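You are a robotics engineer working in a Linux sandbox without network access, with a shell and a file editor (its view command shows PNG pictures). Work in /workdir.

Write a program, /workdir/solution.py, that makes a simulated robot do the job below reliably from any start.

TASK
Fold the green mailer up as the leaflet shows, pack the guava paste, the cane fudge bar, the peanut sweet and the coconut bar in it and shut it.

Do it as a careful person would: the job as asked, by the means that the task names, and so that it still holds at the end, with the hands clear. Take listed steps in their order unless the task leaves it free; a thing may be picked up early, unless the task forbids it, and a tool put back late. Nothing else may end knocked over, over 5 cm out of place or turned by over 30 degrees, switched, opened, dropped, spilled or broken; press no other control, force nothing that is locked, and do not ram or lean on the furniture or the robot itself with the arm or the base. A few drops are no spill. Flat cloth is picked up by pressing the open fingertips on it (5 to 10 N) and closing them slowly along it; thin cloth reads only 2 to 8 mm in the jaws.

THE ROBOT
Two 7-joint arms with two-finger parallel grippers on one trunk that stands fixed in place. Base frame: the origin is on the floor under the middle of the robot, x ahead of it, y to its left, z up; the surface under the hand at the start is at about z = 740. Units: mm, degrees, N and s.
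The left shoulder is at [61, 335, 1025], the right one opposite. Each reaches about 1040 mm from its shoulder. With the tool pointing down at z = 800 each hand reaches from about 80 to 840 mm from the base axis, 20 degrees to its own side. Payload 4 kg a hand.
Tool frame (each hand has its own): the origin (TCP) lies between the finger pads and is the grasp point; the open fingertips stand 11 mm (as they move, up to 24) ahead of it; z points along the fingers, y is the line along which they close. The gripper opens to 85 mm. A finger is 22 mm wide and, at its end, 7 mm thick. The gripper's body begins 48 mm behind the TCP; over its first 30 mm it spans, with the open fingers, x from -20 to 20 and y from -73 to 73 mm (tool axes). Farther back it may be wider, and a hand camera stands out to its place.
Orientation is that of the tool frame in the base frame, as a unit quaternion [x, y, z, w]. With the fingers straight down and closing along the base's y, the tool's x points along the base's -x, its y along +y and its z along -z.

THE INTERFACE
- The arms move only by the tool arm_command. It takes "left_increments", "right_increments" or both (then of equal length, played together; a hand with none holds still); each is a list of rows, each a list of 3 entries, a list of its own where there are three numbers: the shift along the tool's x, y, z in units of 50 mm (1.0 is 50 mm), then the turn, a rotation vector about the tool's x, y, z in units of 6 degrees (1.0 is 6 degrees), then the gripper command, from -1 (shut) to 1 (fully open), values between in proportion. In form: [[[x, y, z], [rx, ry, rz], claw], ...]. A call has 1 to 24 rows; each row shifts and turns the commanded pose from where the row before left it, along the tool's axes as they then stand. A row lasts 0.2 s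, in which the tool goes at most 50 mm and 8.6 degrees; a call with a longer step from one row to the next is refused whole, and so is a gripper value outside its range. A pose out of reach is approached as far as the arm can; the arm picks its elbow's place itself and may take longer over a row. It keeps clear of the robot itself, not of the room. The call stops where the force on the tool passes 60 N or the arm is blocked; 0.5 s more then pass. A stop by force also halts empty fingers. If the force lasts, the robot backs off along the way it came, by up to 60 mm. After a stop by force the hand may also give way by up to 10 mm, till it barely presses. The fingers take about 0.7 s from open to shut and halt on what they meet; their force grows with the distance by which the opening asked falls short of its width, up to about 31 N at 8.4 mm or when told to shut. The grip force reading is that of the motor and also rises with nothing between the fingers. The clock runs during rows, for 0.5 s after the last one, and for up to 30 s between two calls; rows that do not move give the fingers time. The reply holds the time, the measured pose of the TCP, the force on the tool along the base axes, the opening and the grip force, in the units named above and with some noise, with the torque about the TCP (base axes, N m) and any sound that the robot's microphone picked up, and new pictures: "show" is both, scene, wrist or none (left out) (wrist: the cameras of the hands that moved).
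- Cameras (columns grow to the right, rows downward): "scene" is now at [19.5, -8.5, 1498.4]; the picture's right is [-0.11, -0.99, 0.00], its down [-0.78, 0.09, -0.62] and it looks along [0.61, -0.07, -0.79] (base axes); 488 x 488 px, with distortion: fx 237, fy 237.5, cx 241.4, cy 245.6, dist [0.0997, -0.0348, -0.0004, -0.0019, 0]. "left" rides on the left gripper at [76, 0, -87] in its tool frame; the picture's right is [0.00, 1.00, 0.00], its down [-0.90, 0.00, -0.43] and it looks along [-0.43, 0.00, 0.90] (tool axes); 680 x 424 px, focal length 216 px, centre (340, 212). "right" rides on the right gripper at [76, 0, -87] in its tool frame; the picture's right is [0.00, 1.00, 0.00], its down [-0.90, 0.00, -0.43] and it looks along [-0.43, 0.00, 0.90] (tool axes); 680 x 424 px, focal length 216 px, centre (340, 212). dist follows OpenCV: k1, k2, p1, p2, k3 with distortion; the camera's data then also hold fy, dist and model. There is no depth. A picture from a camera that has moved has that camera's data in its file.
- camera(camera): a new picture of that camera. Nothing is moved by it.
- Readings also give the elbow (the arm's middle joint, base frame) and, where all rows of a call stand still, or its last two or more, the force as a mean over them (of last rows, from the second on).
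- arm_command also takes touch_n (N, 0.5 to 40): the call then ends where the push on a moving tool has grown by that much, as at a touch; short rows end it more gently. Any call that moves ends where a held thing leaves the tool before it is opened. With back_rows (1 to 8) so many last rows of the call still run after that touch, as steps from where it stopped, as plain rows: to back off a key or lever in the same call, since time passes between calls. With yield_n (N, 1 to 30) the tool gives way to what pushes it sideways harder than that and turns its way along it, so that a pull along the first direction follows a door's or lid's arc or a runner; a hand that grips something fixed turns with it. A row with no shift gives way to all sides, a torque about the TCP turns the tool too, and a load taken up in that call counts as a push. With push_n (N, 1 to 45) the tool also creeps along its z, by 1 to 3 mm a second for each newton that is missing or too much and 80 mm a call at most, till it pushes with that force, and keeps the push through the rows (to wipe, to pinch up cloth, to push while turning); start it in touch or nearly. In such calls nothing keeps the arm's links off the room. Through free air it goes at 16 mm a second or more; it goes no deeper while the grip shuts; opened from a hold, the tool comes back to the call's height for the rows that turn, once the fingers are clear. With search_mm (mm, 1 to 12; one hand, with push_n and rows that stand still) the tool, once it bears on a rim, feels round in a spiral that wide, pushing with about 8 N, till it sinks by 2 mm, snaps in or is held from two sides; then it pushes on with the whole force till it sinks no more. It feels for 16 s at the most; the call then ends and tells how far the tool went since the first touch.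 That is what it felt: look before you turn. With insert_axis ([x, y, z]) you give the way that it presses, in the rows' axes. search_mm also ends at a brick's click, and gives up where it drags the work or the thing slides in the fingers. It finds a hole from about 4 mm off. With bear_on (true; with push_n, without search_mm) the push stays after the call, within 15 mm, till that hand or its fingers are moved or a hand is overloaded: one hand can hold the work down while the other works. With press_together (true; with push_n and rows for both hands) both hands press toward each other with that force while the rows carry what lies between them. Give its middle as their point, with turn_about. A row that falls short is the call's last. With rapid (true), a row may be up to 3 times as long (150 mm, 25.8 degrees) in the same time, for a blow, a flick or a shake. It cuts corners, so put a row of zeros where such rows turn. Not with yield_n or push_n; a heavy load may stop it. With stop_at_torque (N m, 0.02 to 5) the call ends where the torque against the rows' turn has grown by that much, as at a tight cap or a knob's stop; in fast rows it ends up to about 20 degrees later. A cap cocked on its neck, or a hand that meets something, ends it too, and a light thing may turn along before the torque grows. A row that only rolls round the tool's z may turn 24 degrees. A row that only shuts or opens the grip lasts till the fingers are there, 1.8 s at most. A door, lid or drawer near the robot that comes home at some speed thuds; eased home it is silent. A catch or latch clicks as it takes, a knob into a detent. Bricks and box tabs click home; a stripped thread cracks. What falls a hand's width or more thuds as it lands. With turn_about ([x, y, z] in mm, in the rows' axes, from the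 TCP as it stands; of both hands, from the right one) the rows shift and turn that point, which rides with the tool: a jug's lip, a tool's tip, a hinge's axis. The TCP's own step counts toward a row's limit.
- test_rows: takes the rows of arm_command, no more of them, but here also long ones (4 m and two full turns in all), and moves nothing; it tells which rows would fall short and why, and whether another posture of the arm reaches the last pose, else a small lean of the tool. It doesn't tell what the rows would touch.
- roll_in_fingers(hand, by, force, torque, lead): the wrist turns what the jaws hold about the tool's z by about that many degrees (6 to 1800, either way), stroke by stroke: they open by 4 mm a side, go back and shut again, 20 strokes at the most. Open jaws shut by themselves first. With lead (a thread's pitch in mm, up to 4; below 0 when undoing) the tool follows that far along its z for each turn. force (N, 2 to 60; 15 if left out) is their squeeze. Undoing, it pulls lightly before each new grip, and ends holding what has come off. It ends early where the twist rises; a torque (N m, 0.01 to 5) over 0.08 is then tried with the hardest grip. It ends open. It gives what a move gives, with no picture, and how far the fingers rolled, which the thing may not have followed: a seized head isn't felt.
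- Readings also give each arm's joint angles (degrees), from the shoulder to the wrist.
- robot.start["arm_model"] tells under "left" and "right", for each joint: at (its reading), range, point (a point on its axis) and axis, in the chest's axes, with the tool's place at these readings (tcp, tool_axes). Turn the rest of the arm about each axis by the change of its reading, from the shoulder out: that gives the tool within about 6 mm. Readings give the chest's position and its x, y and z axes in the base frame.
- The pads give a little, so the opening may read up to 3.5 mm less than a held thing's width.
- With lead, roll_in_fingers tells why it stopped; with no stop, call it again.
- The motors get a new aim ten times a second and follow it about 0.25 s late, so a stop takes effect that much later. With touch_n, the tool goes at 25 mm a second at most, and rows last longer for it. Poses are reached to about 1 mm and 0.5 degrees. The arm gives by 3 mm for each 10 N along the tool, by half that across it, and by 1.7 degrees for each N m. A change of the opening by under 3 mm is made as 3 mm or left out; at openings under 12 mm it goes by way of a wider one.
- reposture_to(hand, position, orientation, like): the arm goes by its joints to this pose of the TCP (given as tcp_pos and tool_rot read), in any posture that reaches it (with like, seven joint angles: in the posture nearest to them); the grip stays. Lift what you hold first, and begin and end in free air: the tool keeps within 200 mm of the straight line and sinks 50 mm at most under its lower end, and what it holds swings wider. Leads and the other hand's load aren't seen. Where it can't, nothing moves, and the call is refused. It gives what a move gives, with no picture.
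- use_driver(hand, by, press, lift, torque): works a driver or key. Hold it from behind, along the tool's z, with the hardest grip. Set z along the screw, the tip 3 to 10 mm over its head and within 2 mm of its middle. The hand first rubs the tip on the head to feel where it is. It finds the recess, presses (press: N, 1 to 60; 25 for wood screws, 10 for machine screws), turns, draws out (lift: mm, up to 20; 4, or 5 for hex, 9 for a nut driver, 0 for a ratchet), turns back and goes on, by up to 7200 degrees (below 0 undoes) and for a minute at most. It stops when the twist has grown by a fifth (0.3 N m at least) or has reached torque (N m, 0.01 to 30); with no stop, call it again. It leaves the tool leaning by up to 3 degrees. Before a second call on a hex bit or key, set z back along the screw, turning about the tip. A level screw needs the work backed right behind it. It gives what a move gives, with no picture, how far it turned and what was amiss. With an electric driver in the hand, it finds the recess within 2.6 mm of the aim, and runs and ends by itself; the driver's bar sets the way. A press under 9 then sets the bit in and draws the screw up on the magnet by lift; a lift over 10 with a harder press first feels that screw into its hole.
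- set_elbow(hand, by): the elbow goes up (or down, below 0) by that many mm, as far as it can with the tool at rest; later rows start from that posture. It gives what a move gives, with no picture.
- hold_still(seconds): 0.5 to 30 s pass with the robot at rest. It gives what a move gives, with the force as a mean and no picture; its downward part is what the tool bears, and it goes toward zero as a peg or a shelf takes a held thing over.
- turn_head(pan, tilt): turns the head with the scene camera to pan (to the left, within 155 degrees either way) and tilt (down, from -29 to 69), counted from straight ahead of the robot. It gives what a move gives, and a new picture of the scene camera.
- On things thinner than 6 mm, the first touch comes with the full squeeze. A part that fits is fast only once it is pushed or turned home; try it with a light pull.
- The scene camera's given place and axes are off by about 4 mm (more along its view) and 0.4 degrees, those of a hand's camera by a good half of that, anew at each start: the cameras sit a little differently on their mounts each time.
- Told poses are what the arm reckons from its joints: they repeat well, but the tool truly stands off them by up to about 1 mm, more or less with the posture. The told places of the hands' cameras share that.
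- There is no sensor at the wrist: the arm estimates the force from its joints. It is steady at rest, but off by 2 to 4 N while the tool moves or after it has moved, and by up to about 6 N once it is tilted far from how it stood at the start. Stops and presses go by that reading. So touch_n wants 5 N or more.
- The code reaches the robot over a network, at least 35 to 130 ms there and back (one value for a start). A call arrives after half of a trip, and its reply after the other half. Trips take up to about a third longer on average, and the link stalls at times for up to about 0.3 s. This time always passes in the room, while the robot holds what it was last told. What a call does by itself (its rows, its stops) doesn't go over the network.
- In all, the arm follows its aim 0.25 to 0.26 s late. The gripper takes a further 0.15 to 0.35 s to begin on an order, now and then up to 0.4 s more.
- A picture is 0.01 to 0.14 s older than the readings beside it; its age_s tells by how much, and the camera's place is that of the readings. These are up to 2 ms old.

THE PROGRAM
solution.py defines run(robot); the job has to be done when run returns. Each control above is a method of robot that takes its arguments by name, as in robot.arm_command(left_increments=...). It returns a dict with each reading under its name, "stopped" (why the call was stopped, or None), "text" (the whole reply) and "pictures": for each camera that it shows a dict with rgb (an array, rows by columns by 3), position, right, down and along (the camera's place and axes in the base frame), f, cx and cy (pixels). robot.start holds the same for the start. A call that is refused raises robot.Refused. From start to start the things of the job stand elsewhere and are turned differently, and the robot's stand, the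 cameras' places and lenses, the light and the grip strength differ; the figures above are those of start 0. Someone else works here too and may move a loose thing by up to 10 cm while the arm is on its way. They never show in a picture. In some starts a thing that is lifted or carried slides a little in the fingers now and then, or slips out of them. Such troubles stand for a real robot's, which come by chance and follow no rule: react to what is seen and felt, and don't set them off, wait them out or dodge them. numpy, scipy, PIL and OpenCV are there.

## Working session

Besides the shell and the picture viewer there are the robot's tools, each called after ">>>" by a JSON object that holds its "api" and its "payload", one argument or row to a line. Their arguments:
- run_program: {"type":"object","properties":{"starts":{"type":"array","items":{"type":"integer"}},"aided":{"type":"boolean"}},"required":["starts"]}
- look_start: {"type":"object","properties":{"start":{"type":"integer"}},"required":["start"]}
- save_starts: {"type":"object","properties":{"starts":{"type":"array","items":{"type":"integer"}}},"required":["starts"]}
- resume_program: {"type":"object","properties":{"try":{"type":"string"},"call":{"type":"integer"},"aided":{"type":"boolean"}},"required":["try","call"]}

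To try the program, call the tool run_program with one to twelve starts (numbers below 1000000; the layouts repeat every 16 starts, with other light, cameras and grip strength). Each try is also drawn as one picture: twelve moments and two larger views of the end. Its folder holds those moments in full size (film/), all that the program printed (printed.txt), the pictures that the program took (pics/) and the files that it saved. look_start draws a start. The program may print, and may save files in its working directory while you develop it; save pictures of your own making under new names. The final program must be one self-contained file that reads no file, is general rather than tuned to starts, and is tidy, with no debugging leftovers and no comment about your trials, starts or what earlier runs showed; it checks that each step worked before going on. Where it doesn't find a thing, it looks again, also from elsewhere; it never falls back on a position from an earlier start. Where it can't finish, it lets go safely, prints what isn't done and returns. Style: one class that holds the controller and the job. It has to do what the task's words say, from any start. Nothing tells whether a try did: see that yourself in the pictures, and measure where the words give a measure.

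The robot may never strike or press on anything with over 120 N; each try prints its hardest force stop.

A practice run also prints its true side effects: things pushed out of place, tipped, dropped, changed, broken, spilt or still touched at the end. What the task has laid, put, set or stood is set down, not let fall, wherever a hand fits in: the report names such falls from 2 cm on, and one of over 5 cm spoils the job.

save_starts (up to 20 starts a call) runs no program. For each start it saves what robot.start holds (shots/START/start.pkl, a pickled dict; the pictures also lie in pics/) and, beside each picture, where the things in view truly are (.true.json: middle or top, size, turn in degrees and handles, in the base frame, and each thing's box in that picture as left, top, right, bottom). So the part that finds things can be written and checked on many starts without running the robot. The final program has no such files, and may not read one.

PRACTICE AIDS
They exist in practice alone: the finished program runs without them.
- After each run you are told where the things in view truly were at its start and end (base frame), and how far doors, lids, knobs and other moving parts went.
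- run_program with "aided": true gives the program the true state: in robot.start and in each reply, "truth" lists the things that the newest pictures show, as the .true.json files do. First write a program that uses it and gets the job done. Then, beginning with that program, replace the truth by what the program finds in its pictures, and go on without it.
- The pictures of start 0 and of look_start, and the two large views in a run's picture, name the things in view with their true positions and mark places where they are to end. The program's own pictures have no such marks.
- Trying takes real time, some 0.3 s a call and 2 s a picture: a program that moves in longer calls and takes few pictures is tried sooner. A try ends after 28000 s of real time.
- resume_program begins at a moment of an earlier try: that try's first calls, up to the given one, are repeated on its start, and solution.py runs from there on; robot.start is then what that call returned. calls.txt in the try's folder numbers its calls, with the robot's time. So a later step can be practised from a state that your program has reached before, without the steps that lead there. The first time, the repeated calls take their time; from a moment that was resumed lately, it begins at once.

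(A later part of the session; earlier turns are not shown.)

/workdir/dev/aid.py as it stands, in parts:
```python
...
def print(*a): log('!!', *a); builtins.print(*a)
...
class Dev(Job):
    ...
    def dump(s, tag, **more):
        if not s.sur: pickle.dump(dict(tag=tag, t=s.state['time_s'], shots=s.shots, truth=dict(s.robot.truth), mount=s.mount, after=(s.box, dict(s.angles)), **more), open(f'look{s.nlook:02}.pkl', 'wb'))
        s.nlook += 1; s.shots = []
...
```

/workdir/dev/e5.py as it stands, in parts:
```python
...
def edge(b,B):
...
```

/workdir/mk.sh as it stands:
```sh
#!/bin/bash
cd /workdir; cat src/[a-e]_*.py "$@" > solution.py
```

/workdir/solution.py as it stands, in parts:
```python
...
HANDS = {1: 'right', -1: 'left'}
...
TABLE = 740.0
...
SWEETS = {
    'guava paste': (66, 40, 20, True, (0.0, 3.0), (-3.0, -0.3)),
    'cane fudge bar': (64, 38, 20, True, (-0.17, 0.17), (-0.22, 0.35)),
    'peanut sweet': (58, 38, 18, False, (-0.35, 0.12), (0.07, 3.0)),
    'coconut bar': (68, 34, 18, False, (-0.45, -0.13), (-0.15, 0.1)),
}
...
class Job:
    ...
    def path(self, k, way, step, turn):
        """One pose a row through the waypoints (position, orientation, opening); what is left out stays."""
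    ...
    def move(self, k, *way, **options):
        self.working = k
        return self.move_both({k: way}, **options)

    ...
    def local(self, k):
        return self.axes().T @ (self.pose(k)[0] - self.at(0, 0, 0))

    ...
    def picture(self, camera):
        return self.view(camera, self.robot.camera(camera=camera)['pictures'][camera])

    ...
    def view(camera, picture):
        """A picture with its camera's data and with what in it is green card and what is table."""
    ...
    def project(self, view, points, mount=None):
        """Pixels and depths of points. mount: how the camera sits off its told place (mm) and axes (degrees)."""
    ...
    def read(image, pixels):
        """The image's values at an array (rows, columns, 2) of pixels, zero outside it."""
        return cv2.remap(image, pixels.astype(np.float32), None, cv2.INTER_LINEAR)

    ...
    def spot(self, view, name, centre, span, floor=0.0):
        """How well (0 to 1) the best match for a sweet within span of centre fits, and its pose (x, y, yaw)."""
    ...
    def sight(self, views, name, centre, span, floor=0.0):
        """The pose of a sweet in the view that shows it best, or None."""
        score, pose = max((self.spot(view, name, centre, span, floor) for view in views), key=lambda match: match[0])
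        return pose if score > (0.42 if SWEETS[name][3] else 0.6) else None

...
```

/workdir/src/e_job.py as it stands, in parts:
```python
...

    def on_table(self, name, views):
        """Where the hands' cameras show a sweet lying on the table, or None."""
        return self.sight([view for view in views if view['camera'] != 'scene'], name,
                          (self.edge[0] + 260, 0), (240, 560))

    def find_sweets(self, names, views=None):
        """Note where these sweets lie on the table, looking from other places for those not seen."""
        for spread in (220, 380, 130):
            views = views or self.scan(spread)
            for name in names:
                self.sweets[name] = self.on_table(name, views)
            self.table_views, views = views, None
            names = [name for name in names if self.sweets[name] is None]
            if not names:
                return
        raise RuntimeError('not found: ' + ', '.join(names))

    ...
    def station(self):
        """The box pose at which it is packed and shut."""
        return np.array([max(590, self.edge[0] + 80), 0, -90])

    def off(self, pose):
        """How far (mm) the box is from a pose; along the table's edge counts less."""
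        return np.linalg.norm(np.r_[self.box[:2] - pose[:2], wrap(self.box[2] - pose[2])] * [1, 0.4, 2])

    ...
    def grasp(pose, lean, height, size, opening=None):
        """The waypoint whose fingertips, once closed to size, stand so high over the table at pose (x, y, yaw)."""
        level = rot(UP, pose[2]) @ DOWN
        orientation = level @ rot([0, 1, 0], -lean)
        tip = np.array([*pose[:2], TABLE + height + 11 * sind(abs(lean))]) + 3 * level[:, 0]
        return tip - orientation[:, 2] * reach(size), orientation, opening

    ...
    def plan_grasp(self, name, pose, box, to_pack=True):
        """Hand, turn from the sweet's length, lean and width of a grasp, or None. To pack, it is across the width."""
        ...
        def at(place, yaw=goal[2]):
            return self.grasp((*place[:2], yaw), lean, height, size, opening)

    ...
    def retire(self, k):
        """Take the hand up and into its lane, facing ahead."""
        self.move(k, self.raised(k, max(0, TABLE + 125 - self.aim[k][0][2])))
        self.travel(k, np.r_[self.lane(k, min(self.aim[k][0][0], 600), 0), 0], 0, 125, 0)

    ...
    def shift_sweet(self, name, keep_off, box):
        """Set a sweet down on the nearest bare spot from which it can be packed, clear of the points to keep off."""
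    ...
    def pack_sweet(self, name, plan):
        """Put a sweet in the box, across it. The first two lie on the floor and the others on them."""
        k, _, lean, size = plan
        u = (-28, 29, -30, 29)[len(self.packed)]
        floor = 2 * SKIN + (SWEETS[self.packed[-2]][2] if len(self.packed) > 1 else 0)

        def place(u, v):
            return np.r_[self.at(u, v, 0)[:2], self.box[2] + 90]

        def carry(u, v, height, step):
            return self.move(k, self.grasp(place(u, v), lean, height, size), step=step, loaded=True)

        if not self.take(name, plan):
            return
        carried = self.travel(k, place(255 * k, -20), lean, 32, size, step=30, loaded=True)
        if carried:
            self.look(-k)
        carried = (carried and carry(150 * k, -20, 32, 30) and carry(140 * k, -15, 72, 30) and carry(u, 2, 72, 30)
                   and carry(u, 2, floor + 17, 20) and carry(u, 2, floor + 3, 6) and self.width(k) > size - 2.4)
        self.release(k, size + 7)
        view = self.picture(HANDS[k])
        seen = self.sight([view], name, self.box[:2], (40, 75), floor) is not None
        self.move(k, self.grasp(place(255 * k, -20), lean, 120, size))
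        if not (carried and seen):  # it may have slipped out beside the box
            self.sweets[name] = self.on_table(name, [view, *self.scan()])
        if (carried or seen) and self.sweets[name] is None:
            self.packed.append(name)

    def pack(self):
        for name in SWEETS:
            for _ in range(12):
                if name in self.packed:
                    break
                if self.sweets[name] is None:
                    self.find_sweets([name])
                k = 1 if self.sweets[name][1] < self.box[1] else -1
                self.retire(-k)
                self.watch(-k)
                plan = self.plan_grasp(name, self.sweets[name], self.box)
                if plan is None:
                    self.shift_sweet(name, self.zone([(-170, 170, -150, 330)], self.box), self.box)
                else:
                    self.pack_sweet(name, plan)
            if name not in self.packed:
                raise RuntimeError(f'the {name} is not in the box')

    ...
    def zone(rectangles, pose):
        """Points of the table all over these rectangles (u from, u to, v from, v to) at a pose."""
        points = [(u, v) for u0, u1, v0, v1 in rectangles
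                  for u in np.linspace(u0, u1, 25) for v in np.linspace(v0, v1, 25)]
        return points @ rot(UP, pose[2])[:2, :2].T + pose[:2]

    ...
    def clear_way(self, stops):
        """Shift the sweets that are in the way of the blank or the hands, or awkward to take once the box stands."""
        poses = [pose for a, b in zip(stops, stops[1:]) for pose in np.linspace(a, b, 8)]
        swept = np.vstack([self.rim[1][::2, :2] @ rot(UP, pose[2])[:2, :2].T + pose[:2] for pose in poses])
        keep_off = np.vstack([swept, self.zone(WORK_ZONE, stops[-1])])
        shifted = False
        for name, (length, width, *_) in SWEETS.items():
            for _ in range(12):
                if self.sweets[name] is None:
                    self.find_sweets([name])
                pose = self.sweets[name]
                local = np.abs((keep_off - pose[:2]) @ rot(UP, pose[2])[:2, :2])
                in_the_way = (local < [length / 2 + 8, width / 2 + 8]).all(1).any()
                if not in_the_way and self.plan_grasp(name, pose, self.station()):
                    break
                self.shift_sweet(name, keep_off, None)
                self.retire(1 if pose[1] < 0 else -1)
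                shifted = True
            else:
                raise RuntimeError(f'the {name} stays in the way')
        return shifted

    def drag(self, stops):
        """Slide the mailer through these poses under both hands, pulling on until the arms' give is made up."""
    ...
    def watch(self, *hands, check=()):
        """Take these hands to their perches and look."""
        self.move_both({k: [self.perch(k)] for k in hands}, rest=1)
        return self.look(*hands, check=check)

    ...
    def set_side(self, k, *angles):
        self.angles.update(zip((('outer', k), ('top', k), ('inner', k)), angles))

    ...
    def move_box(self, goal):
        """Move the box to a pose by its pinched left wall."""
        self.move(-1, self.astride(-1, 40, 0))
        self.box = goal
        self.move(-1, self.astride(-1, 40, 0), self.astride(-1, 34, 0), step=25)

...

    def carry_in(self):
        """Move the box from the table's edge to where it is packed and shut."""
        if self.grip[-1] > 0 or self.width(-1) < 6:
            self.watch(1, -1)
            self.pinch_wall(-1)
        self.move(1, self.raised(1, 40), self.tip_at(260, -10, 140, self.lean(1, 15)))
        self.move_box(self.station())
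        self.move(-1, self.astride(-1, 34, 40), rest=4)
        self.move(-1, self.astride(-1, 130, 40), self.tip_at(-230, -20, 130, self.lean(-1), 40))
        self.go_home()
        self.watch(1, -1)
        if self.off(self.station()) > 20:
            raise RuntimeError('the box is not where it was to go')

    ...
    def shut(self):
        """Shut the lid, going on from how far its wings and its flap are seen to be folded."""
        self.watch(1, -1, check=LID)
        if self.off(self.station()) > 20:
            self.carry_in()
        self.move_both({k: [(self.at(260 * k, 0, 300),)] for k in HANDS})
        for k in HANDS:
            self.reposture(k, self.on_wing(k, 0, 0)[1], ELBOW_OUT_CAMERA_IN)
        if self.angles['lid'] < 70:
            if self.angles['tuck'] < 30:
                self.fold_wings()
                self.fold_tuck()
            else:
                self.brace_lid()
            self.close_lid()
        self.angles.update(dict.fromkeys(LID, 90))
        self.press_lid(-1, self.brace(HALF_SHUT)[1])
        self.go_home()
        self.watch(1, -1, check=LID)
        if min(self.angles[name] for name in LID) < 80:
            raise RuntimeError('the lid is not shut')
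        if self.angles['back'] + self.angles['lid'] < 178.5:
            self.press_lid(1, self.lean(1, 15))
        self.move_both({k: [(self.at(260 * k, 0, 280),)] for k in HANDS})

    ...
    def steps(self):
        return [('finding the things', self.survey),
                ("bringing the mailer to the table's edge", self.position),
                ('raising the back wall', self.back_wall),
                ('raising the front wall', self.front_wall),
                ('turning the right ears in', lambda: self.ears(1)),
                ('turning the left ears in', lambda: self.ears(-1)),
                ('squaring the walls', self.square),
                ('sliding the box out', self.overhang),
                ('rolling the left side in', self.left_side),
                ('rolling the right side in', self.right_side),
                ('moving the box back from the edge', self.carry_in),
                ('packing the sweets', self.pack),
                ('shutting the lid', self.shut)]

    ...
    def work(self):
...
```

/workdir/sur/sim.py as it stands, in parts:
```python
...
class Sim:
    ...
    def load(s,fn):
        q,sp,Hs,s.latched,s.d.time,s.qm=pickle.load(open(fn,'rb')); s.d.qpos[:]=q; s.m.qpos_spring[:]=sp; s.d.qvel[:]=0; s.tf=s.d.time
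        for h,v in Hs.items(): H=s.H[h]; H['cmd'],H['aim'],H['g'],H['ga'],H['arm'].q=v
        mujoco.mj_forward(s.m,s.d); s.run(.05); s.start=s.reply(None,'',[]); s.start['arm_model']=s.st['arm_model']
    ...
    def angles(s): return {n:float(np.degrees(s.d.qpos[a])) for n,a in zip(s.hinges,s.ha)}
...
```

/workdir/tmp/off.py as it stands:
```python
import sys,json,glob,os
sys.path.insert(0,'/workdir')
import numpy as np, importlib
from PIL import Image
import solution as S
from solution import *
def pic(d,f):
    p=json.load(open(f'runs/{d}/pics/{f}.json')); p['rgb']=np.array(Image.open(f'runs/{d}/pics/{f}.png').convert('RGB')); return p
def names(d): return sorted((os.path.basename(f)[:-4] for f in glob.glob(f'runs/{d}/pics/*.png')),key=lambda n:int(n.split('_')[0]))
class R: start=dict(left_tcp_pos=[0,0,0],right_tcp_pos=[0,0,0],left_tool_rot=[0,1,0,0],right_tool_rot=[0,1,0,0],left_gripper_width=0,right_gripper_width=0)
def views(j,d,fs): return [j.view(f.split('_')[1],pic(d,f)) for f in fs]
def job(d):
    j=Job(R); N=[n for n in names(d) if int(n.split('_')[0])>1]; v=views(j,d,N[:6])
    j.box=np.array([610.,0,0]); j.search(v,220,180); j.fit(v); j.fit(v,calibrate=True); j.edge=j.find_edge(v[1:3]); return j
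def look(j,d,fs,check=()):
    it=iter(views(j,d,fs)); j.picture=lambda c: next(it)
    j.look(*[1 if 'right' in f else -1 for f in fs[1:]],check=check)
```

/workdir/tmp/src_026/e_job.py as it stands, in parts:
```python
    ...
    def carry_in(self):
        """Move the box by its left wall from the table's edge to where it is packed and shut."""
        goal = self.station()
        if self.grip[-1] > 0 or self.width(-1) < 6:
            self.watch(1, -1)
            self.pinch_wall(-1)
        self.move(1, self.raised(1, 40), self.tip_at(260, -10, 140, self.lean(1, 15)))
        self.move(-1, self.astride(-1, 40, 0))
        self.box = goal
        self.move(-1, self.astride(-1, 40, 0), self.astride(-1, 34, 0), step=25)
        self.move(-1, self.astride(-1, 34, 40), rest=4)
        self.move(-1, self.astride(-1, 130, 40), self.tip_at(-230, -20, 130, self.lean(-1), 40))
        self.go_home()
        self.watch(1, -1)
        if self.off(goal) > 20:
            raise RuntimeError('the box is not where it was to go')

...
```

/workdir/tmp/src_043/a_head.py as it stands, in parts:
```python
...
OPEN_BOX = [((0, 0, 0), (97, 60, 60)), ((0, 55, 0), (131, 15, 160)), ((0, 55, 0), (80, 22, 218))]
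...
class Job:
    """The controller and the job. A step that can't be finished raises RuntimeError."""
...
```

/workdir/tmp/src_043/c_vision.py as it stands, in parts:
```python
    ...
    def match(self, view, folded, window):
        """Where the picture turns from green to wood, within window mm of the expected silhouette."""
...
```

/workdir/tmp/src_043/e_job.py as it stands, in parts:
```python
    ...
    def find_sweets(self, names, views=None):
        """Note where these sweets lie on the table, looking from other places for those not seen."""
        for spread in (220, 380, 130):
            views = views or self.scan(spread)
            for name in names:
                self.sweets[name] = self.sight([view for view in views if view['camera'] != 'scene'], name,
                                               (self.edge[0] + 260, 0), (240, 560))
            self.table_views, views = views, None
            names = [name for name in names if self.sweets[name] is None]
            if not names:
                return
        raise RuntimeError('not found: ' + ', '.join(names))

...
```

```bash
cd /workdir && python3 - <<'E'
p='src/e_job.py'; s=open(p).read()
s=s.replace('''    def on_table(self, name, views):
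        """Where the hands' cameras show a sweet lying on the table, or None."""
        return self.sight([view for view in views if view['camera'] != 'scene'], name,
                          (self.edge[0] + 260, 0), (240, 560))

''','')
s=s.replace('''                self.sweets[name] = self.on_table(name, views)
''','''                self.sweets[name] = self.sight([view for view in views if view['camera'] != 'scene'], name,
                                               (self.edge[0] + 260, 0), (240, 560))
''')
old=s[s.index("        view = self.picture(HANDS[k])\n        seen = self.sight"):s.index("    def pack(self):")]
s=s.replace(old,'''        views = [self.picture(HANDS[k])]
        if not carried:  # it has slipped out, onto the table or into the box
            self.sweets[name] = self.sight(views, name, self.aim[k][0][:2], (90, 110))
        if carried or (self.sweets[name] is None and abs(self.local(k)[0]) < 120
                       and self.sight(views, name, self.box[:2], (40, 75), floor) is not None):
            self.packed.append(name)
        self.move(k, self.grasp(place(255 * k, -20), lean, 120, size))

''')
open(p,'w').write(s)
E
./mk.sh; diff tmp/solution_043.py solution.py
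cat > tmp/fp2.py <<'E'
# survey views: true match and best false match (true sweets masked)
import sys; sys.path.insert(0,'tmp')
from off import *
from multiprocessing import Pool
def one(d):
    j=job(d); N=[n for n in names(d) if int(n.split('_')[0])>1][:6]; V=views(j,d,[n for n in N if 'scene' not in n]); out=[]
    A=((j.edge[0]+260,0),(240,560))
    for n in SWEETS:
        r=[j.spot(v,n,*A) for v in V]; s,p=max(r,key=lambda m:m[0]); j.sweets[n]=p; out.append((n[:5],[round(float(x[0]),2) for x in r if x[1] is not None and np.linalg.norm(x[1][:2]-p[:2])<15]))
    for v in V:
        for p in j.sweets.values():
            px=j.project(v,np.array([[p[0]+a,p[1]+b,TABLE+h] for a in(-42,42) for b in(-42,42) for h in(0,20)]))
            if (px[1]>10).all(): cv2.fillConvexPoly(v['rgb'],cv2.convexHull(px[0].astype(np.int32)),[float(c) for c in v['table']])
    return d,out[2:],[(n[:5],round(float(s),2),None if p is None else np.round(p[:2]).tolist()) for n in list(SWEETS)[2:] for s,p in [max((j.spot(v,n,*A) for v in V),key=lambda m:m[0])]]
ds=[os.path.basename(d) for r in ('033','043') for d in sorted(glob.glob(f'runs/{r}_start*'))]
with Pool(2) as P:
    for r in P.imap(one,ds): print(*r,flush=True)
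E
time OMP_NUM_THREADS=1 python3 tmp/fp2.py
```

```text
514a515,517
>         places = np.stack(np.meshgrid(xs, ys, indexing='ij'), -1)
>         if self.angles['outer', 1] and not floor:  # what lies in the box is not on the table
>             fitting &= (np.abs((places - self.box[:2]) @ self.axes()[:2, :2]) > (103, 64)).any(-1)
516,517c519,520
<             if self.sweets.get(other) is not None and not floor:
<                 fitting &= np.hypot(xs[:, None] - self.sweets[other][0], ys - self.sweets[other][1]) > 20
---
>             if self.sweets.get(other) is not None:
>                 fitting &= np.linalg.norm(places - self.sweets[other][:2], axis=-1) > 20
795,797c798,802
<         inside = self.sight([self.picture(HANDS[k])], name, self.box[:2], (40, 75), floor)
<         self.move(k, self.grasp(place(255 * k, -20), lean, 120, size))
<         if carried or inside is not None:
---
>         views = [self.picture(HANDS[k])]
>         if not carried:  # it has slipped out, onto the table or into the box
>             self.sweets[name] = self.sight(views, name, self.aim[k][0][:2], (90, 110))
>         if carried or (self.sweets[name] is None and abs(self.local(k)[0]) < 120
>                        and self.sight(views, name, self.box[:2], (40, 75), floor) is not None):
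799c804
<             self.sweets[name] = place(u, 2)
---
>         self.move(k, self.grasp(place(255 * k, -20), lean, 120, size))
033_start108 [('peanu', [0.8, 0.81, 0.89]), ('cocon', [0.9, 0.93, 0.91])] [('peanu', 0.39, [840.0, -466.0]), ('cocon', 0.56, [875.0, 123.0])]
033_start109 [('peanu', [0.85, 0.79]), ('cocon', [0.82, 0.88, 0.96])] [('peanu', 0.63, [710.0, 498.0]), ('cocon', 0.6, [705.0, 497.0])]
033_start110 [('peanu', [0.95, 0.63]), ('cocon', [0.96, 0.96, 0.97])] [('peanu', 0.64, [728.0, 461.0]), ('cocon', 0.58, [836.0, -20.0])]
033_start111 [('peanu', [0.88, 0.9, 0.93]), ('cocon', [0.95, 0.7])] [('peanu', 0.45, [537.0, 503.0]), ('cocon', 0.5, [542.0, 501.0])]
033_start112 [('peanu', [0.87, 0.93]), ('cocon', [0.56, 0.9, 0.92])] [('peanu', 0.47, [510.0, 422.0]), ('cocon', 0.58, [874.0, 62.0])]
033_start113 [('peanu', [0.94]), ('cocon', [0.95, 0.97, 0.96])] [('peanu', 0.52, [867.0, 45.0]), ('cocon', 0.56, [880.0, 165.0])]
033_start114 [('peanu', [0.92, 0.92, 0.89, 0.95]), ('cocon', [0.93, 0.94])] [('peanu', 0.44, [891.0, 475.0]), ('cocon', 0.59, [880.0, 200.0])]
033_start115 [('peanu', [0.84, 0.64]), ('cocon', [0.78, 0.84, 0.84])] [('peanu', 0.4, [775.0, 78.0]), ('cocon', 0.59, [880.0, 34.0])]
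033_start116 [('peanu', [0.92, 0.97, 0.68, 0.96]), ('cocon', [0.63, 0.97, 0.63])] [('peanu', 0.47, [881.0, -179.0]), ('cocon', 0.58, [877.0, 56.0])]
033_start117 [('peanu', [0.94, 0.46, 0.94]), ('cocon', [0.96, 0.97, 0.96])] [('peanu', 0.51, [781.0, 496.0]), ('cocon', 0.63, [869.0, -296.0])]
033_start118 [('peanu', [0.9, 0.83, 0.92]), ('cocon', [0.97, 0.95, 0.96])] [('peanu', 0.48, [772.0, 493.0]), ('cocon', 0.49, [883.0, -300.0])]
033_start119 [('peanu', [0.95]), ('cocon', [0.96, 0.74, 0.96])] [('peanu', 0.62, [572.0, 464.0]), ('cocon', 0.63, [867.0, -402.0])]
043_start130 [('peanu', [0.79, 0.87, 0.81]), ('cocon', [0.87, 0.94])] [('peanu', 0.52, [778.0, 489.0]), ('cocon', 0.54, [875.0, 184.0])]
043_start131 [('peanu', [0.88, 0.88, 0.93]), ('cocon', [0.83, 0.96, 0.9])] [('peanu', 0.43, [777.0, 489.0]), ('cocon', 0.61, [880.0, 32.0])]
043_start132 [('peanu', [0.79, 0.94, 0.6, 0.95]), ('cocon', [0.59, 0.95, 0.63])] [('peanu', 0.48, [781.0, 492.0]), ('cocon', 0.62, [925.0, -11.0])]
043_start133 [('peanu', [0.93, 0.45, 0.94]), ('cocon', [0.93, 0.94, 0.95])] [('peanu', 0.52, [774.0, 495.0]), ('cocon', 0.6, [879.0, -305.0])]
043_start134 [('peanu', [0.92, 0.82, 0.91]), ('cocon', [0.96, 0.95, 0.92])] [('peanu', 0.63, [709.0, 498.0]), ('cocon', 0.6, [704.0, 497.0])]
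043_start135 [('peanu', [0.92]), ('cocon', [0.89, 0.66, 0.91])] [('peanu', 0.5, [876.0, -168.0]), ('cocon', 0.6, [869.0, -401.0])]
043_start136 [('peanu', [0.88, 0.92, 0.82]), ('cocon', [0.96, 0.94, 0.87])] [('peanu', 0.55, [568.0, 501.0]), ('cocon', 0.66, [537.0, 500.0])]
043_start137 [('peanu', [0.94, 0.97, 0.94, 0.97]), ('cocon', [0.96, 0.97])] [('peanu', 0.67, [711.0, 497.0]), ('cocon', 0.63, [562.0, 501.0])]
043_start138 [('peanu', [0.94]), ('cocon', [0.95, 0.93, 0.92])] [('peanu', 0.48, [797.0, 511.0]), ('cocon', 0.52, [873.0, 57.0])]
043_start139 [('peanu', [0.91, 0.91]), ('cocon', [0.95, 0.95])] [('peanu', 0.64, [606.0, 404.0]), ('cocon', 0.78, [619.0, 405.0])]
043_start140 [('peanu', [0.88, 0.85, 0.89]), ('cocon', [0.93, 0.93, 0.95])] [('peanu', 0.56, [775.0, 489.0]), ('cocon', 0.55, [876.0, 125.0])]
043_start141 [('peanu', [0.94, 0.94, 0.96]), ('cocon', [0.57, 0.95, 0.97])] [('peanu', 0.37, [794.0, 516.0]), ('cocon', 0.51, [852.0, 111.0])]
real	4m56.219s
user	9m18.011s
sys	0m20.750s
```

```bash
cd /workdir && cat > tmp/sc.py <<'E'
import glob,re,collections,numpy as np
D=collections.defaultdict(list)
for f in sorted(glob.glob('runs/0[234]*/log.txt')):
    if int(f[5:8])<26: continue
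    last=''
    for l in open(f):
        if l.startswith('['): last=l[1:].split(':')[0]
        m=re.match(r'\s+sight#\d+ (\w+)\s+([\d.]+) (NONE)?\s*\S+ err ([-\d.]+),([-\d.]+)',l)
        if m and max(abs(float(m[4])),abs(float(m[5])))<12: D[m[1],'scan' if last=='scan' else 'box' if last=='release' else 'close'].append(float(m[2]))
for k in sorted(D): print(k,len(D[k]),np.round(np.sort(D[k])[:8],2))
E
python3 tmp/sc.py
```

```text
('cane', 'box') 33 [0.61 0.62 0.64 0.66 0.66 0.66 0.67 0.68]
('cane', 'close') 126 [0.51 0.58 0.59 0.59 0.59 0.62 0.62 0.62]
('cane', 'scan') 40 [0.71 0.73 0.74 0.75 0.75 0.77 0.77 0.78]
('cocon', 'box') 33 [0.8  0.82 0.83 0.83 0.84 0.85 0.85 0.87]
('cocon', 'close') 101 [0.75 0.77 0.8  0.83 0.83 0.85 0.85 0.85]
('cocon', 'scan') 36 [0.89 0.9  0.91 0.92 0.92 0.94 0.95 0.95]
('guava', 'box') 33 [0.59 0.6  0.6  0.61 0.65 0.65 0.7  0.71]
('guava', 'close') 111 [0.53 0.61 0.62 0.63 0.63 0.63 0.63 0.64]
('guava', 'scan') 37 [0.68 0.73 0.75 0.77 0.77 0.77 0.77 0.78]
('peanu', 'box') 33 [0.83 0.84 0.84 0.86 0.86 0.87 0.87 0.88]
('peanu', 'close') 106 [0.67 0.71 0.74 0.74 0.74 0.77 0.77 0.78]
('peanu', 'scan') 36 [0.71 0.85 0.87 0.88 0.89 0.9  0.9  0.91]
```

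```bash
cd /workdir && cat > tmp/st134.py <<'E'
import sys,pickle; sys.path.insert(0,'tmp')
from off import *
d='043_start134'; j=job(d); N=[n for n in names(d) if int(n.split('_')[0])>1][:6]
j.table_views=views(j,d,N)
j.box=np.array([592.,0,-88.5]); j.angles.update(front=89,back=89); j.packed=list(SWEETS)[:2]
for k in HANDS: j.set_side(k,90,90,90); j.angles['front ear',k]=j.angles['back ear',k]=90
look(j,d,['424_scene','425_left'])
j.sweets=dict.fromkeys(SWEETS)
j.sweets['peanut sweet']=j.sight(views(j,d,['429_right']),'peanut sweet',(690,-320),(130,130))
j.sweets['coconut bar']=j.sight(views(j,d,['452_right']),'coconut bar',(480,-285),(130,130))
print(j.box,j.sweets,j.edge)
pickle.dump({k:getattr(j,k) for k in ('mount','mount_certainty','box','angles','sweets','packed','edge','table_views')},open('tmp/st134.pkl','wb'))
E
python3 tmp/st134.py; cat > tmp/p.py <<'E'
def plan(j):
    j.__dict__.update(pickle.load(open('/workdir/tmp/st134.pkl','rb'))); j.first=11
    j.work()
E
./mk.sh dev/aid.py tmp/p.py
```

```text
[592.97846688   1.112938   -90.27168577] {'guava paste': None, 'cane fudge bar': None, 'peanut sweet': array([ 641.6319673 , -348.4639409 ,   29.21634365]), 'coconut bar': array([ 476.45188763, -285.44972628,    3.59290156])} [4.11428682e+02 4.50164292e-04]
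```

>>> {"api": "resume_program", "payload": {
  "try": "043_start134",
  "call": 397,
  "aided": true
}}

```text
start 134: the program ran to its end; ended at 653 s after 75 calls; force stops 0; side effects: none; picture: runs/044_start134/film.png
truly, at the start (base frame, mm): green mailer middle [649.0, -67.0, 741.0], turned 57.0 degrees; guava paste middle [517.0, 295.0, 750.0], turned 157.0 degrees; green mailer inside top [646.0, -64.0, 743.0], turned 57.0 degrees; cane fudge bar middle [653.0, 260.0, 750.0], turned 170.0 degrees; peanut sweet middle [700.0, -321.0, 749.0], turned -152.0 degrees; coconut bar middle [478.0, -285.0, 749.0], turned 4.0 degrees; green mailer left inner wall middle [548.0, -223.0, 741.0], turned to 0.0 degrees (shut 90.0, open 0.0); green mailer left wall top middle [565.0, -197.0, 741.0], turned to 0.0 degrees (shut 90.0, open 0.0); green mailer left outer wall middle [582.0, -169.0, 741.0], turned to -0.0 degrees (shut 90.0, open 0.0); green mailer left front ear middle [656.0, -206.0, 741.0], turned to -0.0 degrees (shut 90.0, open 0.0); green mailer left back ear middle [519.0, -118.0, 741.0], turned to 0.0 degrees (shut 90.0, open 0.0); green mailer right lid wing middle [566.0, 110.0, 741.0], turned to 0.0 degrees (shut 90.0, open 0.0); green mailer tuck flap middle [446.0, 65.0, 741.0], turned to -0.0 degrees (shut 90.0, open 0.0); green mailer front wall middle [718.0, -111.0, 741.0], turned to 0.0 degrees (shut 90.0, open 0.0); green mailer lid middle [511.0, 23.0, 741.0], turned to -0.0 degrees (shut 90.0, open 0.0); green mailer left lid wing middle [454.0, -63.0, 741.0], turned to 0.0 degrees (shut 90.0, open 0.0)
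truly, at the end (base frame, mm): green mailer middle [592.0, 1.0, 741.0], turned -90.0 degrees; guava paste middle [598.0, 28.0, 753.0], turned 0.0 degrees; green mailer inside top [596.0, 1.0, 743.0], turned -90.0 degrees; cane fudge bar middle [599.0, -29.0, 753.0], turned 180.0 degrees; peanut sweet middle [580.0, -136.0, 749.0], turned 1.0 degrees; coconut bar middle [478.0, -285.0, 749.0], turned 4.0 degrees; green mailer right lid wing middle [645.0, -102.0, 853.0], turned to 8.1 degrees (shut 90.0, open 0.0); green mailer left lid wing middle [648.0, 104.0, 853.0], turned to -0.1 degrees (shut 90.0, open 0.0); green mailer left wall top middle [593.0, 91.0, 800.0], turned to 87.1 degrees (shut 90.0, open 0.0); green mailer right wall top middle [592.0, -90.0, 799.0], turned to 93.8 degrees (shut 90.0, open 0.0); green mailer tuck flap middle [649.0, 1.0, 930.0], turned to 0.0 degrees (shut 90.0, open 0.0); green mailer right front ear middle [562.0, -89.0, 769.0], turned to 89.5 degrees (shut 90.0, open 0.0); green mailer left outer wall middle [593.0, 94.0, 771.0], turned to 89.5 degrees (shut 90.0, open 0.0); green mailer right outer wall middle [592.0, -93.0, 771.0], turned to 89.5 degrees (shut 90.0, open 0.0); green mailer left inner wall middle [593.0, 87.0, 771.0], turned to 92.2 degrees (shut 90.0, open 0.0); green mailer right inner wall middle [592.0, -86.0, 771.0], turned to 85.5 degrees (shut 90.0, open 0.0)
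truly, parts that move: green mailer left inner wall turns from 90 (shut) to 0 (open) degrees: 0 at the start, 0 to 108.6 on the way, 92.2 at the end; green mailer left wall top turns from 90 (shut) to 0 (open) degrees: 0 at the start, 0 to 96.2 on the way, 87.1 at the end; green mailer left outer wall turns from 90 (shut) to 0 (open) degrees: -0 at the start, -0 to 90.6 on the way, 89.5 at the end; green mailer left front ear turns from 90 (shut) to 0 (open) degrees: -0 at the start, -24.5 to 171.8 on the way, 89.5 at the end; green mailer left back ear turns from 90 (shut) to 0 (open) degrees: 0 at the start, -27.8 to 168.9 on the way, 89.5 at the end; green mailer right lid wing turns from 90 (shut) to 0 (open) degrees: 0 at the start, 0 to 19.7 on the way, 8.1 at the end; green mailer tuck flap turns from 90 (shut) to 0 (open) degrees: -0 at the start, -0 to -0 on the way, 0 at the end; green mailer front wall turns from 90 (shut) to 0 (open) degrees: 0 at the start, -2.8 to 145.1 on the way, 89.2 at the end
Trouble in packing the sweets: the peanut sweet is out of reach
Trouble in packing the sweets: the peanut sweet is out of reach
Trouble in packing the sweets: the peanut sweet is out of reach
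Not done: packing the sweets; shutting the lid
```

```bash
cd /workdir && ./mk.sh; grep -v '^\[' runs/044_start134/log.txt | cut -c1-140 | head -20; cat > tmp/feas.py <<'E'
import sys,pickle; sys.path.insert(0,'tmp')
from off import *
j=Job(R); j.box=np.array([592.,0,-90]); j.sweets={}
def table(name,k):
    for v in (-30,-15,0):
      for yaw in (-20,0,20):
        row=[]
        for u in (114,118,122,126,130,137,145,155,170,190,210,230,255):
            pose=np.r_[j.at(u*k,v,0)[:2],yaw]
            p=j.plan_grasp(name,pose,j.box); q=j.plan_grasp(name,pose,j.box,False)
            row.append('   pack  ' if p else '    -    ' if q is None else '%4d/%-4d'%(k*(q[1]),q[2]))
        print('%4d %4d'%(v,yaw),*row)
if __name__=='__main__':
    print('now'); table('peanut sweet',1)
    S.OPEN_BOX[:]=[((0,0,0),(97,60,60)),((0,55,118),(131,15,42)),((0,55,0),(110,15,80)),((0,55,0),(80,22,218))]
    print('wings from h 76'); table('peanut sweet',1); print(); table('guava paste',-1)
E
python3 tmp/feas.py
```

```text
== step 11 packing the sweets call 0 t=556.0
  look pack#0 592.9,1.5,-90.2 err 0.9,0.5,-0.2 gw 0.82,0.071
  sight#1 peanu 0.88  642,-349,29 err 0.7,0.4,0 z749
  sight#2 peanu 0.75  642,-348,29 err 1.2,1.1,-0 z749
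  look pack_sweet#3 593.0,1.5,-90.1 err 1.0,0.5,-0.1 gw 0.82,0.074
    >> stopped in row 2 (right hand): the held thing left the tool; the commanded pose is now the measured one
  sight#4 peanu 0.83  580,-137,1 err 0.0,-1.5,-0 z749
  look pack#5 593.0,1.5,-90.2 err 1.0,0.5,-0.2 gw 0.83,0.073
!! Trouble in packing the sweets: the peanut sweet is out of reach
   TRUE green[592.0, 1.0, 741.0]-90.0 guava[598.0, 28.0, 753.0]0.0 cane [599.0, -29.0, 753.0]180.0 peanu[580.0, -136.0, 749.0]1.0 cocon[478.
  look pack#6 592.7,1.4,-90.1 err 0.7,0.4,-0.1 lid=5/0 gw 0.82,0.073
!! Trouble in packing the sweets: the peanut sweet is out of reach
   TRUE green[592.0, 1.0, 741.0]-90.0 guava[598.0, 28.0, 753.0]0.0 cane [599.0, -29.0, 753.0]180.0 peanu[580.0, -136.0, 749.0]1.0 cocon[478.
  look pack#7 593.0,1.4,-90.2 err 1.0,0.4,-0.2 lid=5/0 gw 0.82,0.074
!! Trouble in packing the sweets: the peanut sweet is out of reach
   TRUE green[592.0, 1.0, 741.0]-90.0 guava[598.0, 28.0, 753.0]0.0 cane [599.0, -29.0, 753.0]180.0 peanu[580.0, -136.0, 749.0]1.0 cocon[478.
!! Not done: packing the sweets; shutting the lid
now
 -30  -20  -90/-34   -90/-24   -90/-24   -90/-24   -90/-12   -90/-12   -90/-12   -90/-12     0/-12     pack      pack      pack      pack  
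 -30    0     -         -         -      -90/-34   -90/-34   -90/-24   -90/-24   -90/-12   -90/-12     pack      pack      pack      pack  
 -30   20     -         -         -         -         -         -     -270/34   -270/24      pack      pack      pack      pack      pack  
 -15  -20     -         -         -      -90/-34   -90/-24   -90/-24   -90/-24   -90/-24   -90/-12     pack      pack      pack      pack  
 -15    0     -         -         -         -         -         -      -90/-24   -90/-12   -90/-12     pack      pack      pack      pack  
 -15   20     -         -         -         -         -         -         -     -270/24      pack      pack      pack      pack      pack  
   0  -20     -         -         -         -      -90/-34   -90/-34   -90/-34   -90/-34   -90/-24     pack      pack      pack      pack  
   0    0     -         -         -         -         -         -      -90/-34   -90/-24   -90/-24     pack      pack      pack      pack  
   0   20     -         -         -         -         -         -         -     -270/34      pack      pack      pack      pack      pack  
wings from h 76
 -30  -20  -90/-34   -90/-24   -90/-24   -90/-24   -90/-12   -90/-12   -90/-12   -90/-12     0/-12     pack      pack      pack      pack  
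 -30    0     -      -90/-34   -90/-34   -90/-34   -90/-24   -90/-24   -90/-24   -90/-12   -90/-12     pack      pack      pack      pack  
 -30   20     -         -         -         -         -     -270/34   -270/34   -270/24      pack      pack      pack      pack      pack  
 -15  -20     -         -         -      -90/-34   -90/-24   -90/-24   -90/-24   -90/-24   -90/-12     pack      pack      pack      pack  
 -15    0     -         -      -90/-34   -90/-34   -90/-34   -90/-24   -90/-24   -90/-12   -90/-12     pack      pack      pack      pack  
 -15   20     -         -         -         -         -     -270/34   -270/34   -270/24      pack      pack      pack      pack      pack  
   0  -20     -         -         -      -90/-34   -90/-34   -90/-34   -90/-34   -90/-34   -90/-24     pack      pack      pack      pack  
   0    0     -         -         -      -90/-34   -90/-34   -90/-24   -90/-24   -90/-24   -90/-24     pack      pack      pack      pack  
   0   20     -         -         -         -         -     -270/34   -270/34   -270/24      pack      pack      pack      pack      pack  

 -30  -20     -         -         -         -         -     -270/34   -270/34   -270/24      pack      pack      pack      pack      pack  
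 -30    0     -      -90/-34   -90/-34   -90/-34   -90/-24   -90/-24   -90/-24   -90/-12   -90/-12     pack      pack      pack      pack  
 -30   20  -90/-34   -90/-34   -90/-24   -90/-24   -90/-12   -90/-12   -90/-12   -90/-12     0/-12     pack      pack      pack      pack  
 -15  -20     -         -         -         -         -         -     -270/34   -270/24      pack      pack      pack      pack      pack  
 -15    0     -         -         -      -90/-34   -90/-34   -90/-24   -90/-24   -90/-24   -90/-12     pack      pack      pack      pack  
 -15   20     -         -         -         -      -90/-24   -90/-24   -90/-24   -90/-24   -90/-12     pack      pack      pack      pack  
   0  -20     -         -         -         -         -         -     -270/34   -270/24      pack      pack      pack      pack      pack  
   0    0     -         -         -      -90/-34   -90/-34   -90/-34   -90/-24   -90/-24   -90/-24     pack      pack      pack      pack  
   0   20     -         -         -         -      -90/-34   -90/-34   -90/-34   -90/-34   -90/-34     pack      pack      pack      pack  
```

```bash
cd /workdir && python3 - <<'E'
p='src/e_job.py'; s=open(p).read()
old=s[s.index("                k = 1 if self.sweets[name][1] < self.box[1] else -1\n"):s.index("            if name not in self.packed:\n")]
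s=s.replace(old,'''                pose = self.sweets[name]
                k = 1 if pose[1] < self.box[1] else -1
                self.retire(-k)
                self.watch(-k)
                plan = self.plan_grasp(name, pose, self.box)
                if plan is not None:
                    self.pack_sweet(name, plan)
                elif np.linalg.norm(pose[:2] - self.box[:2]) < 160:  # the box leaves the hand no room
                    self.retire(k)
                    self.carry_box(self.box + [0, 80 * k, 0])
                else:
                    self.shift_sweet(name, self.zone([(-170, 170, -150, 330)], self.box), self.box)
''')
s=s.replace('''    def carry_in(self):
        """Move the box from the table's edge to where it is packed and shut."""
''','''    def carry_box(self, goal):
        """Carry the box to a pose by its left wall and let go of it."""
''').replace("        self.move_box(self.station())\n","        self.move_box(goal)\n").replace('''        if self.off(self.station()) > 20:
            raise RuntimeError('the box is not''','''        if self.off(goal) > 20:
            raise RuntimeError('the box is not''').replace("            self.carry_in()\n","            self.carry_box(self.station())\n").replace("self.carry_in),","lambda: self.carry_box(self.station())),")
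open(p,'w').write(s)
E
grep -n 'carry_in\|carry_box' src/*.py dev/aid.py; ./mk.sh dev/aid.py tmp/p.py
```

```text
src/e_job.py:240:                    self.carry_box(self.box + [0, 80 * k, 0])
src/e_job.py:636:    def carry_box(self, goal):
src/e_job.py:764:            self.carry_box(self.station())
src/e_job.py:798:                ('moving the box back from the edge', lambda: self.carry_box(self.station())),
```

>>> {"api": "resume_program", "payload": {
  "try": "043_start134",
  "call": 397,
  "aided": true
}}

```text
start 134: the program ran to its end; ended at 772 s after 117 calls; force stops 0; side effects: none; picture: runs/045_start134/film.png
truly, at the start (base frame, mm): green mailer middle [649.0, -67.0, 741.0], turned 57.0 degrees; guava paste middle [517.0, 295.0, 750.0], turned 157.0 degrees; green mailer inside top [646.0, -64.0, 743.0], turned 57.0 degrees; cane fudge bar middle [653.0, 260.0, 750.0], turned 170.0 degrees; peanut sweet middle [700.0, -321.0, 749.0], turned -152.0 degrees; coconut bar middle [478.0, -285.0, 749.0], turned 4.0 degrees; green mailer left inner wall middle [548.0, -223.0, 741.0], turned to 0.0 degrees (shut 90.0, open 0.0); green mailer left wall top middle [565.0, -197.0, 741.0], turned to 0.0 degrees (shut 90.0, open 0.0); green mailer left outer wall middle [582.0, -169.0, 741.0], turned to -0.0 degrees (shut 90.0, open 0.0); green mailer left front ear middle [656.0, -206.0, 741.0], turned to -0.0 degrees (shut 90.0, open 0.0); green mailer left back ear middle [519.0, -118.0, 741.0], turned to 0.0 degrees (shut 90.0, open 0.0); green mailer right lid wing middle [566.0, 110.0, 741.0], turned to 0.0 degrees (shut 90.0, open 0.0); green mailer tuck flap middle [446.0, 65.0, 741.0], turned to -0.0 degrees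 (shut 90.0, open 0.0); green mailer front wall middle [718.0, -111.0, 741.0], turned to 0.0 degrees (shut 90.0, open 0.0); green mailer lid middle [511.0, 23.0, 741.0], turned to -0.0 degrees (shut 90.0, open 0.0); green mailer left lid wing middle [454.0, -63.0, 741.0], turned to 0.0 degrees (shut 90.0, open 0.0)
truly, at the end (base frame, mm): green mailer left wall top middle [592.0, 92.0, 800.0], turned to 87.1 degrees (shut 90.0, open 0.0); green mailer right wall top middle [597.0, -88.0, 799.0], turned to 93.8 degrees (shut 90.0, open 0.0); green mailer right outer wall middle [597.0, -92.0, 771.0], turned to 89.5 degrees (shut 90.0, open 0.0); green mailer left outer wall middle [592.0, 96.0, 771.0], turned to 89.5 degrees (shut 90.0, open 0.0); green mailer right lid wing middle [598.0, -80.0, 776.0], turned to 88.9 degrees (shut 90.0, open 0.0); green mailer left lid wing middle [594.0, 84.0, 776.0], turned to 88.9 degrees (shut 90.0, open 0.0); green mailer left inner wall middle [593.0, 88.0, 771.0], turned to 92.2 degrees (shut 90.0, open 0.0); green mailer right inner wall middle [597.0, -84.0, 771.0], turned to 85.5 degrees (shut 90.0, open 0.0); green mailer lid middle [595.0, 2.0, 797.0], turned to 91.5 degrees (shut 90.0, open 0.0); green mailer back wall middle [648.0, 3.0, 771.0], turned to 91.0 degrees (shut 90.0, open 0.0); green mailer front wall middle [540.0, 1.0, 770.0], turned to 89.3 degrees (shut 90.0, open 0.0); green mailer tuck flap middle [543.0, 1.0, 769.0], turned to 88.0 degrees (shut 90.0, open 0.0); leaflet middle [953.0, -98.0, 873.0], turned -92.0 degrees
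truly, parts that move: green mailer left inner wall turns from 90 (shut) to 0 (open) degrees: 0 at the start, 0 to 92.2 on the way, 92.2 at the end; green mailer left wall top turns from 90 (shut) to 0 (open) degrees: 0 at the start, 0 to 87.1 on the way, 87.1 at the end; green mailer left outer wall turns from 90 (shut) to 0 (open) degrees: -0 at the start, -0 to 89.5 on the way, 89.5 at the end; green mailer left front ear turns from 90 (shut) to 0 (open) degrees: -0 at the start, -0 to 89.5 on the way, 89.5 at the end; green mailer left back ear turns from 90 (shut) to 0 (open) degrees: 0 at the start, 0 to 89.5 on the way, 89.5 at the end; green mailer right lid wing turns from 90 (shut) to 0 (open) degrees: 0 at the start, 0 to 92.5 on the way, 88.9 at the end; green mailer tuck flap turns from 90 (shut) to 0 (open) degrees: -0 at the start, -0 to 114.3 on the way, 88 at the end; green mailer front wall turns from 90 (shut) to 0 (open) degrees: 0 at the start, 0 to 89.5 on the way, 89.3 at the end
The mailer is folded, packed and shut.
```

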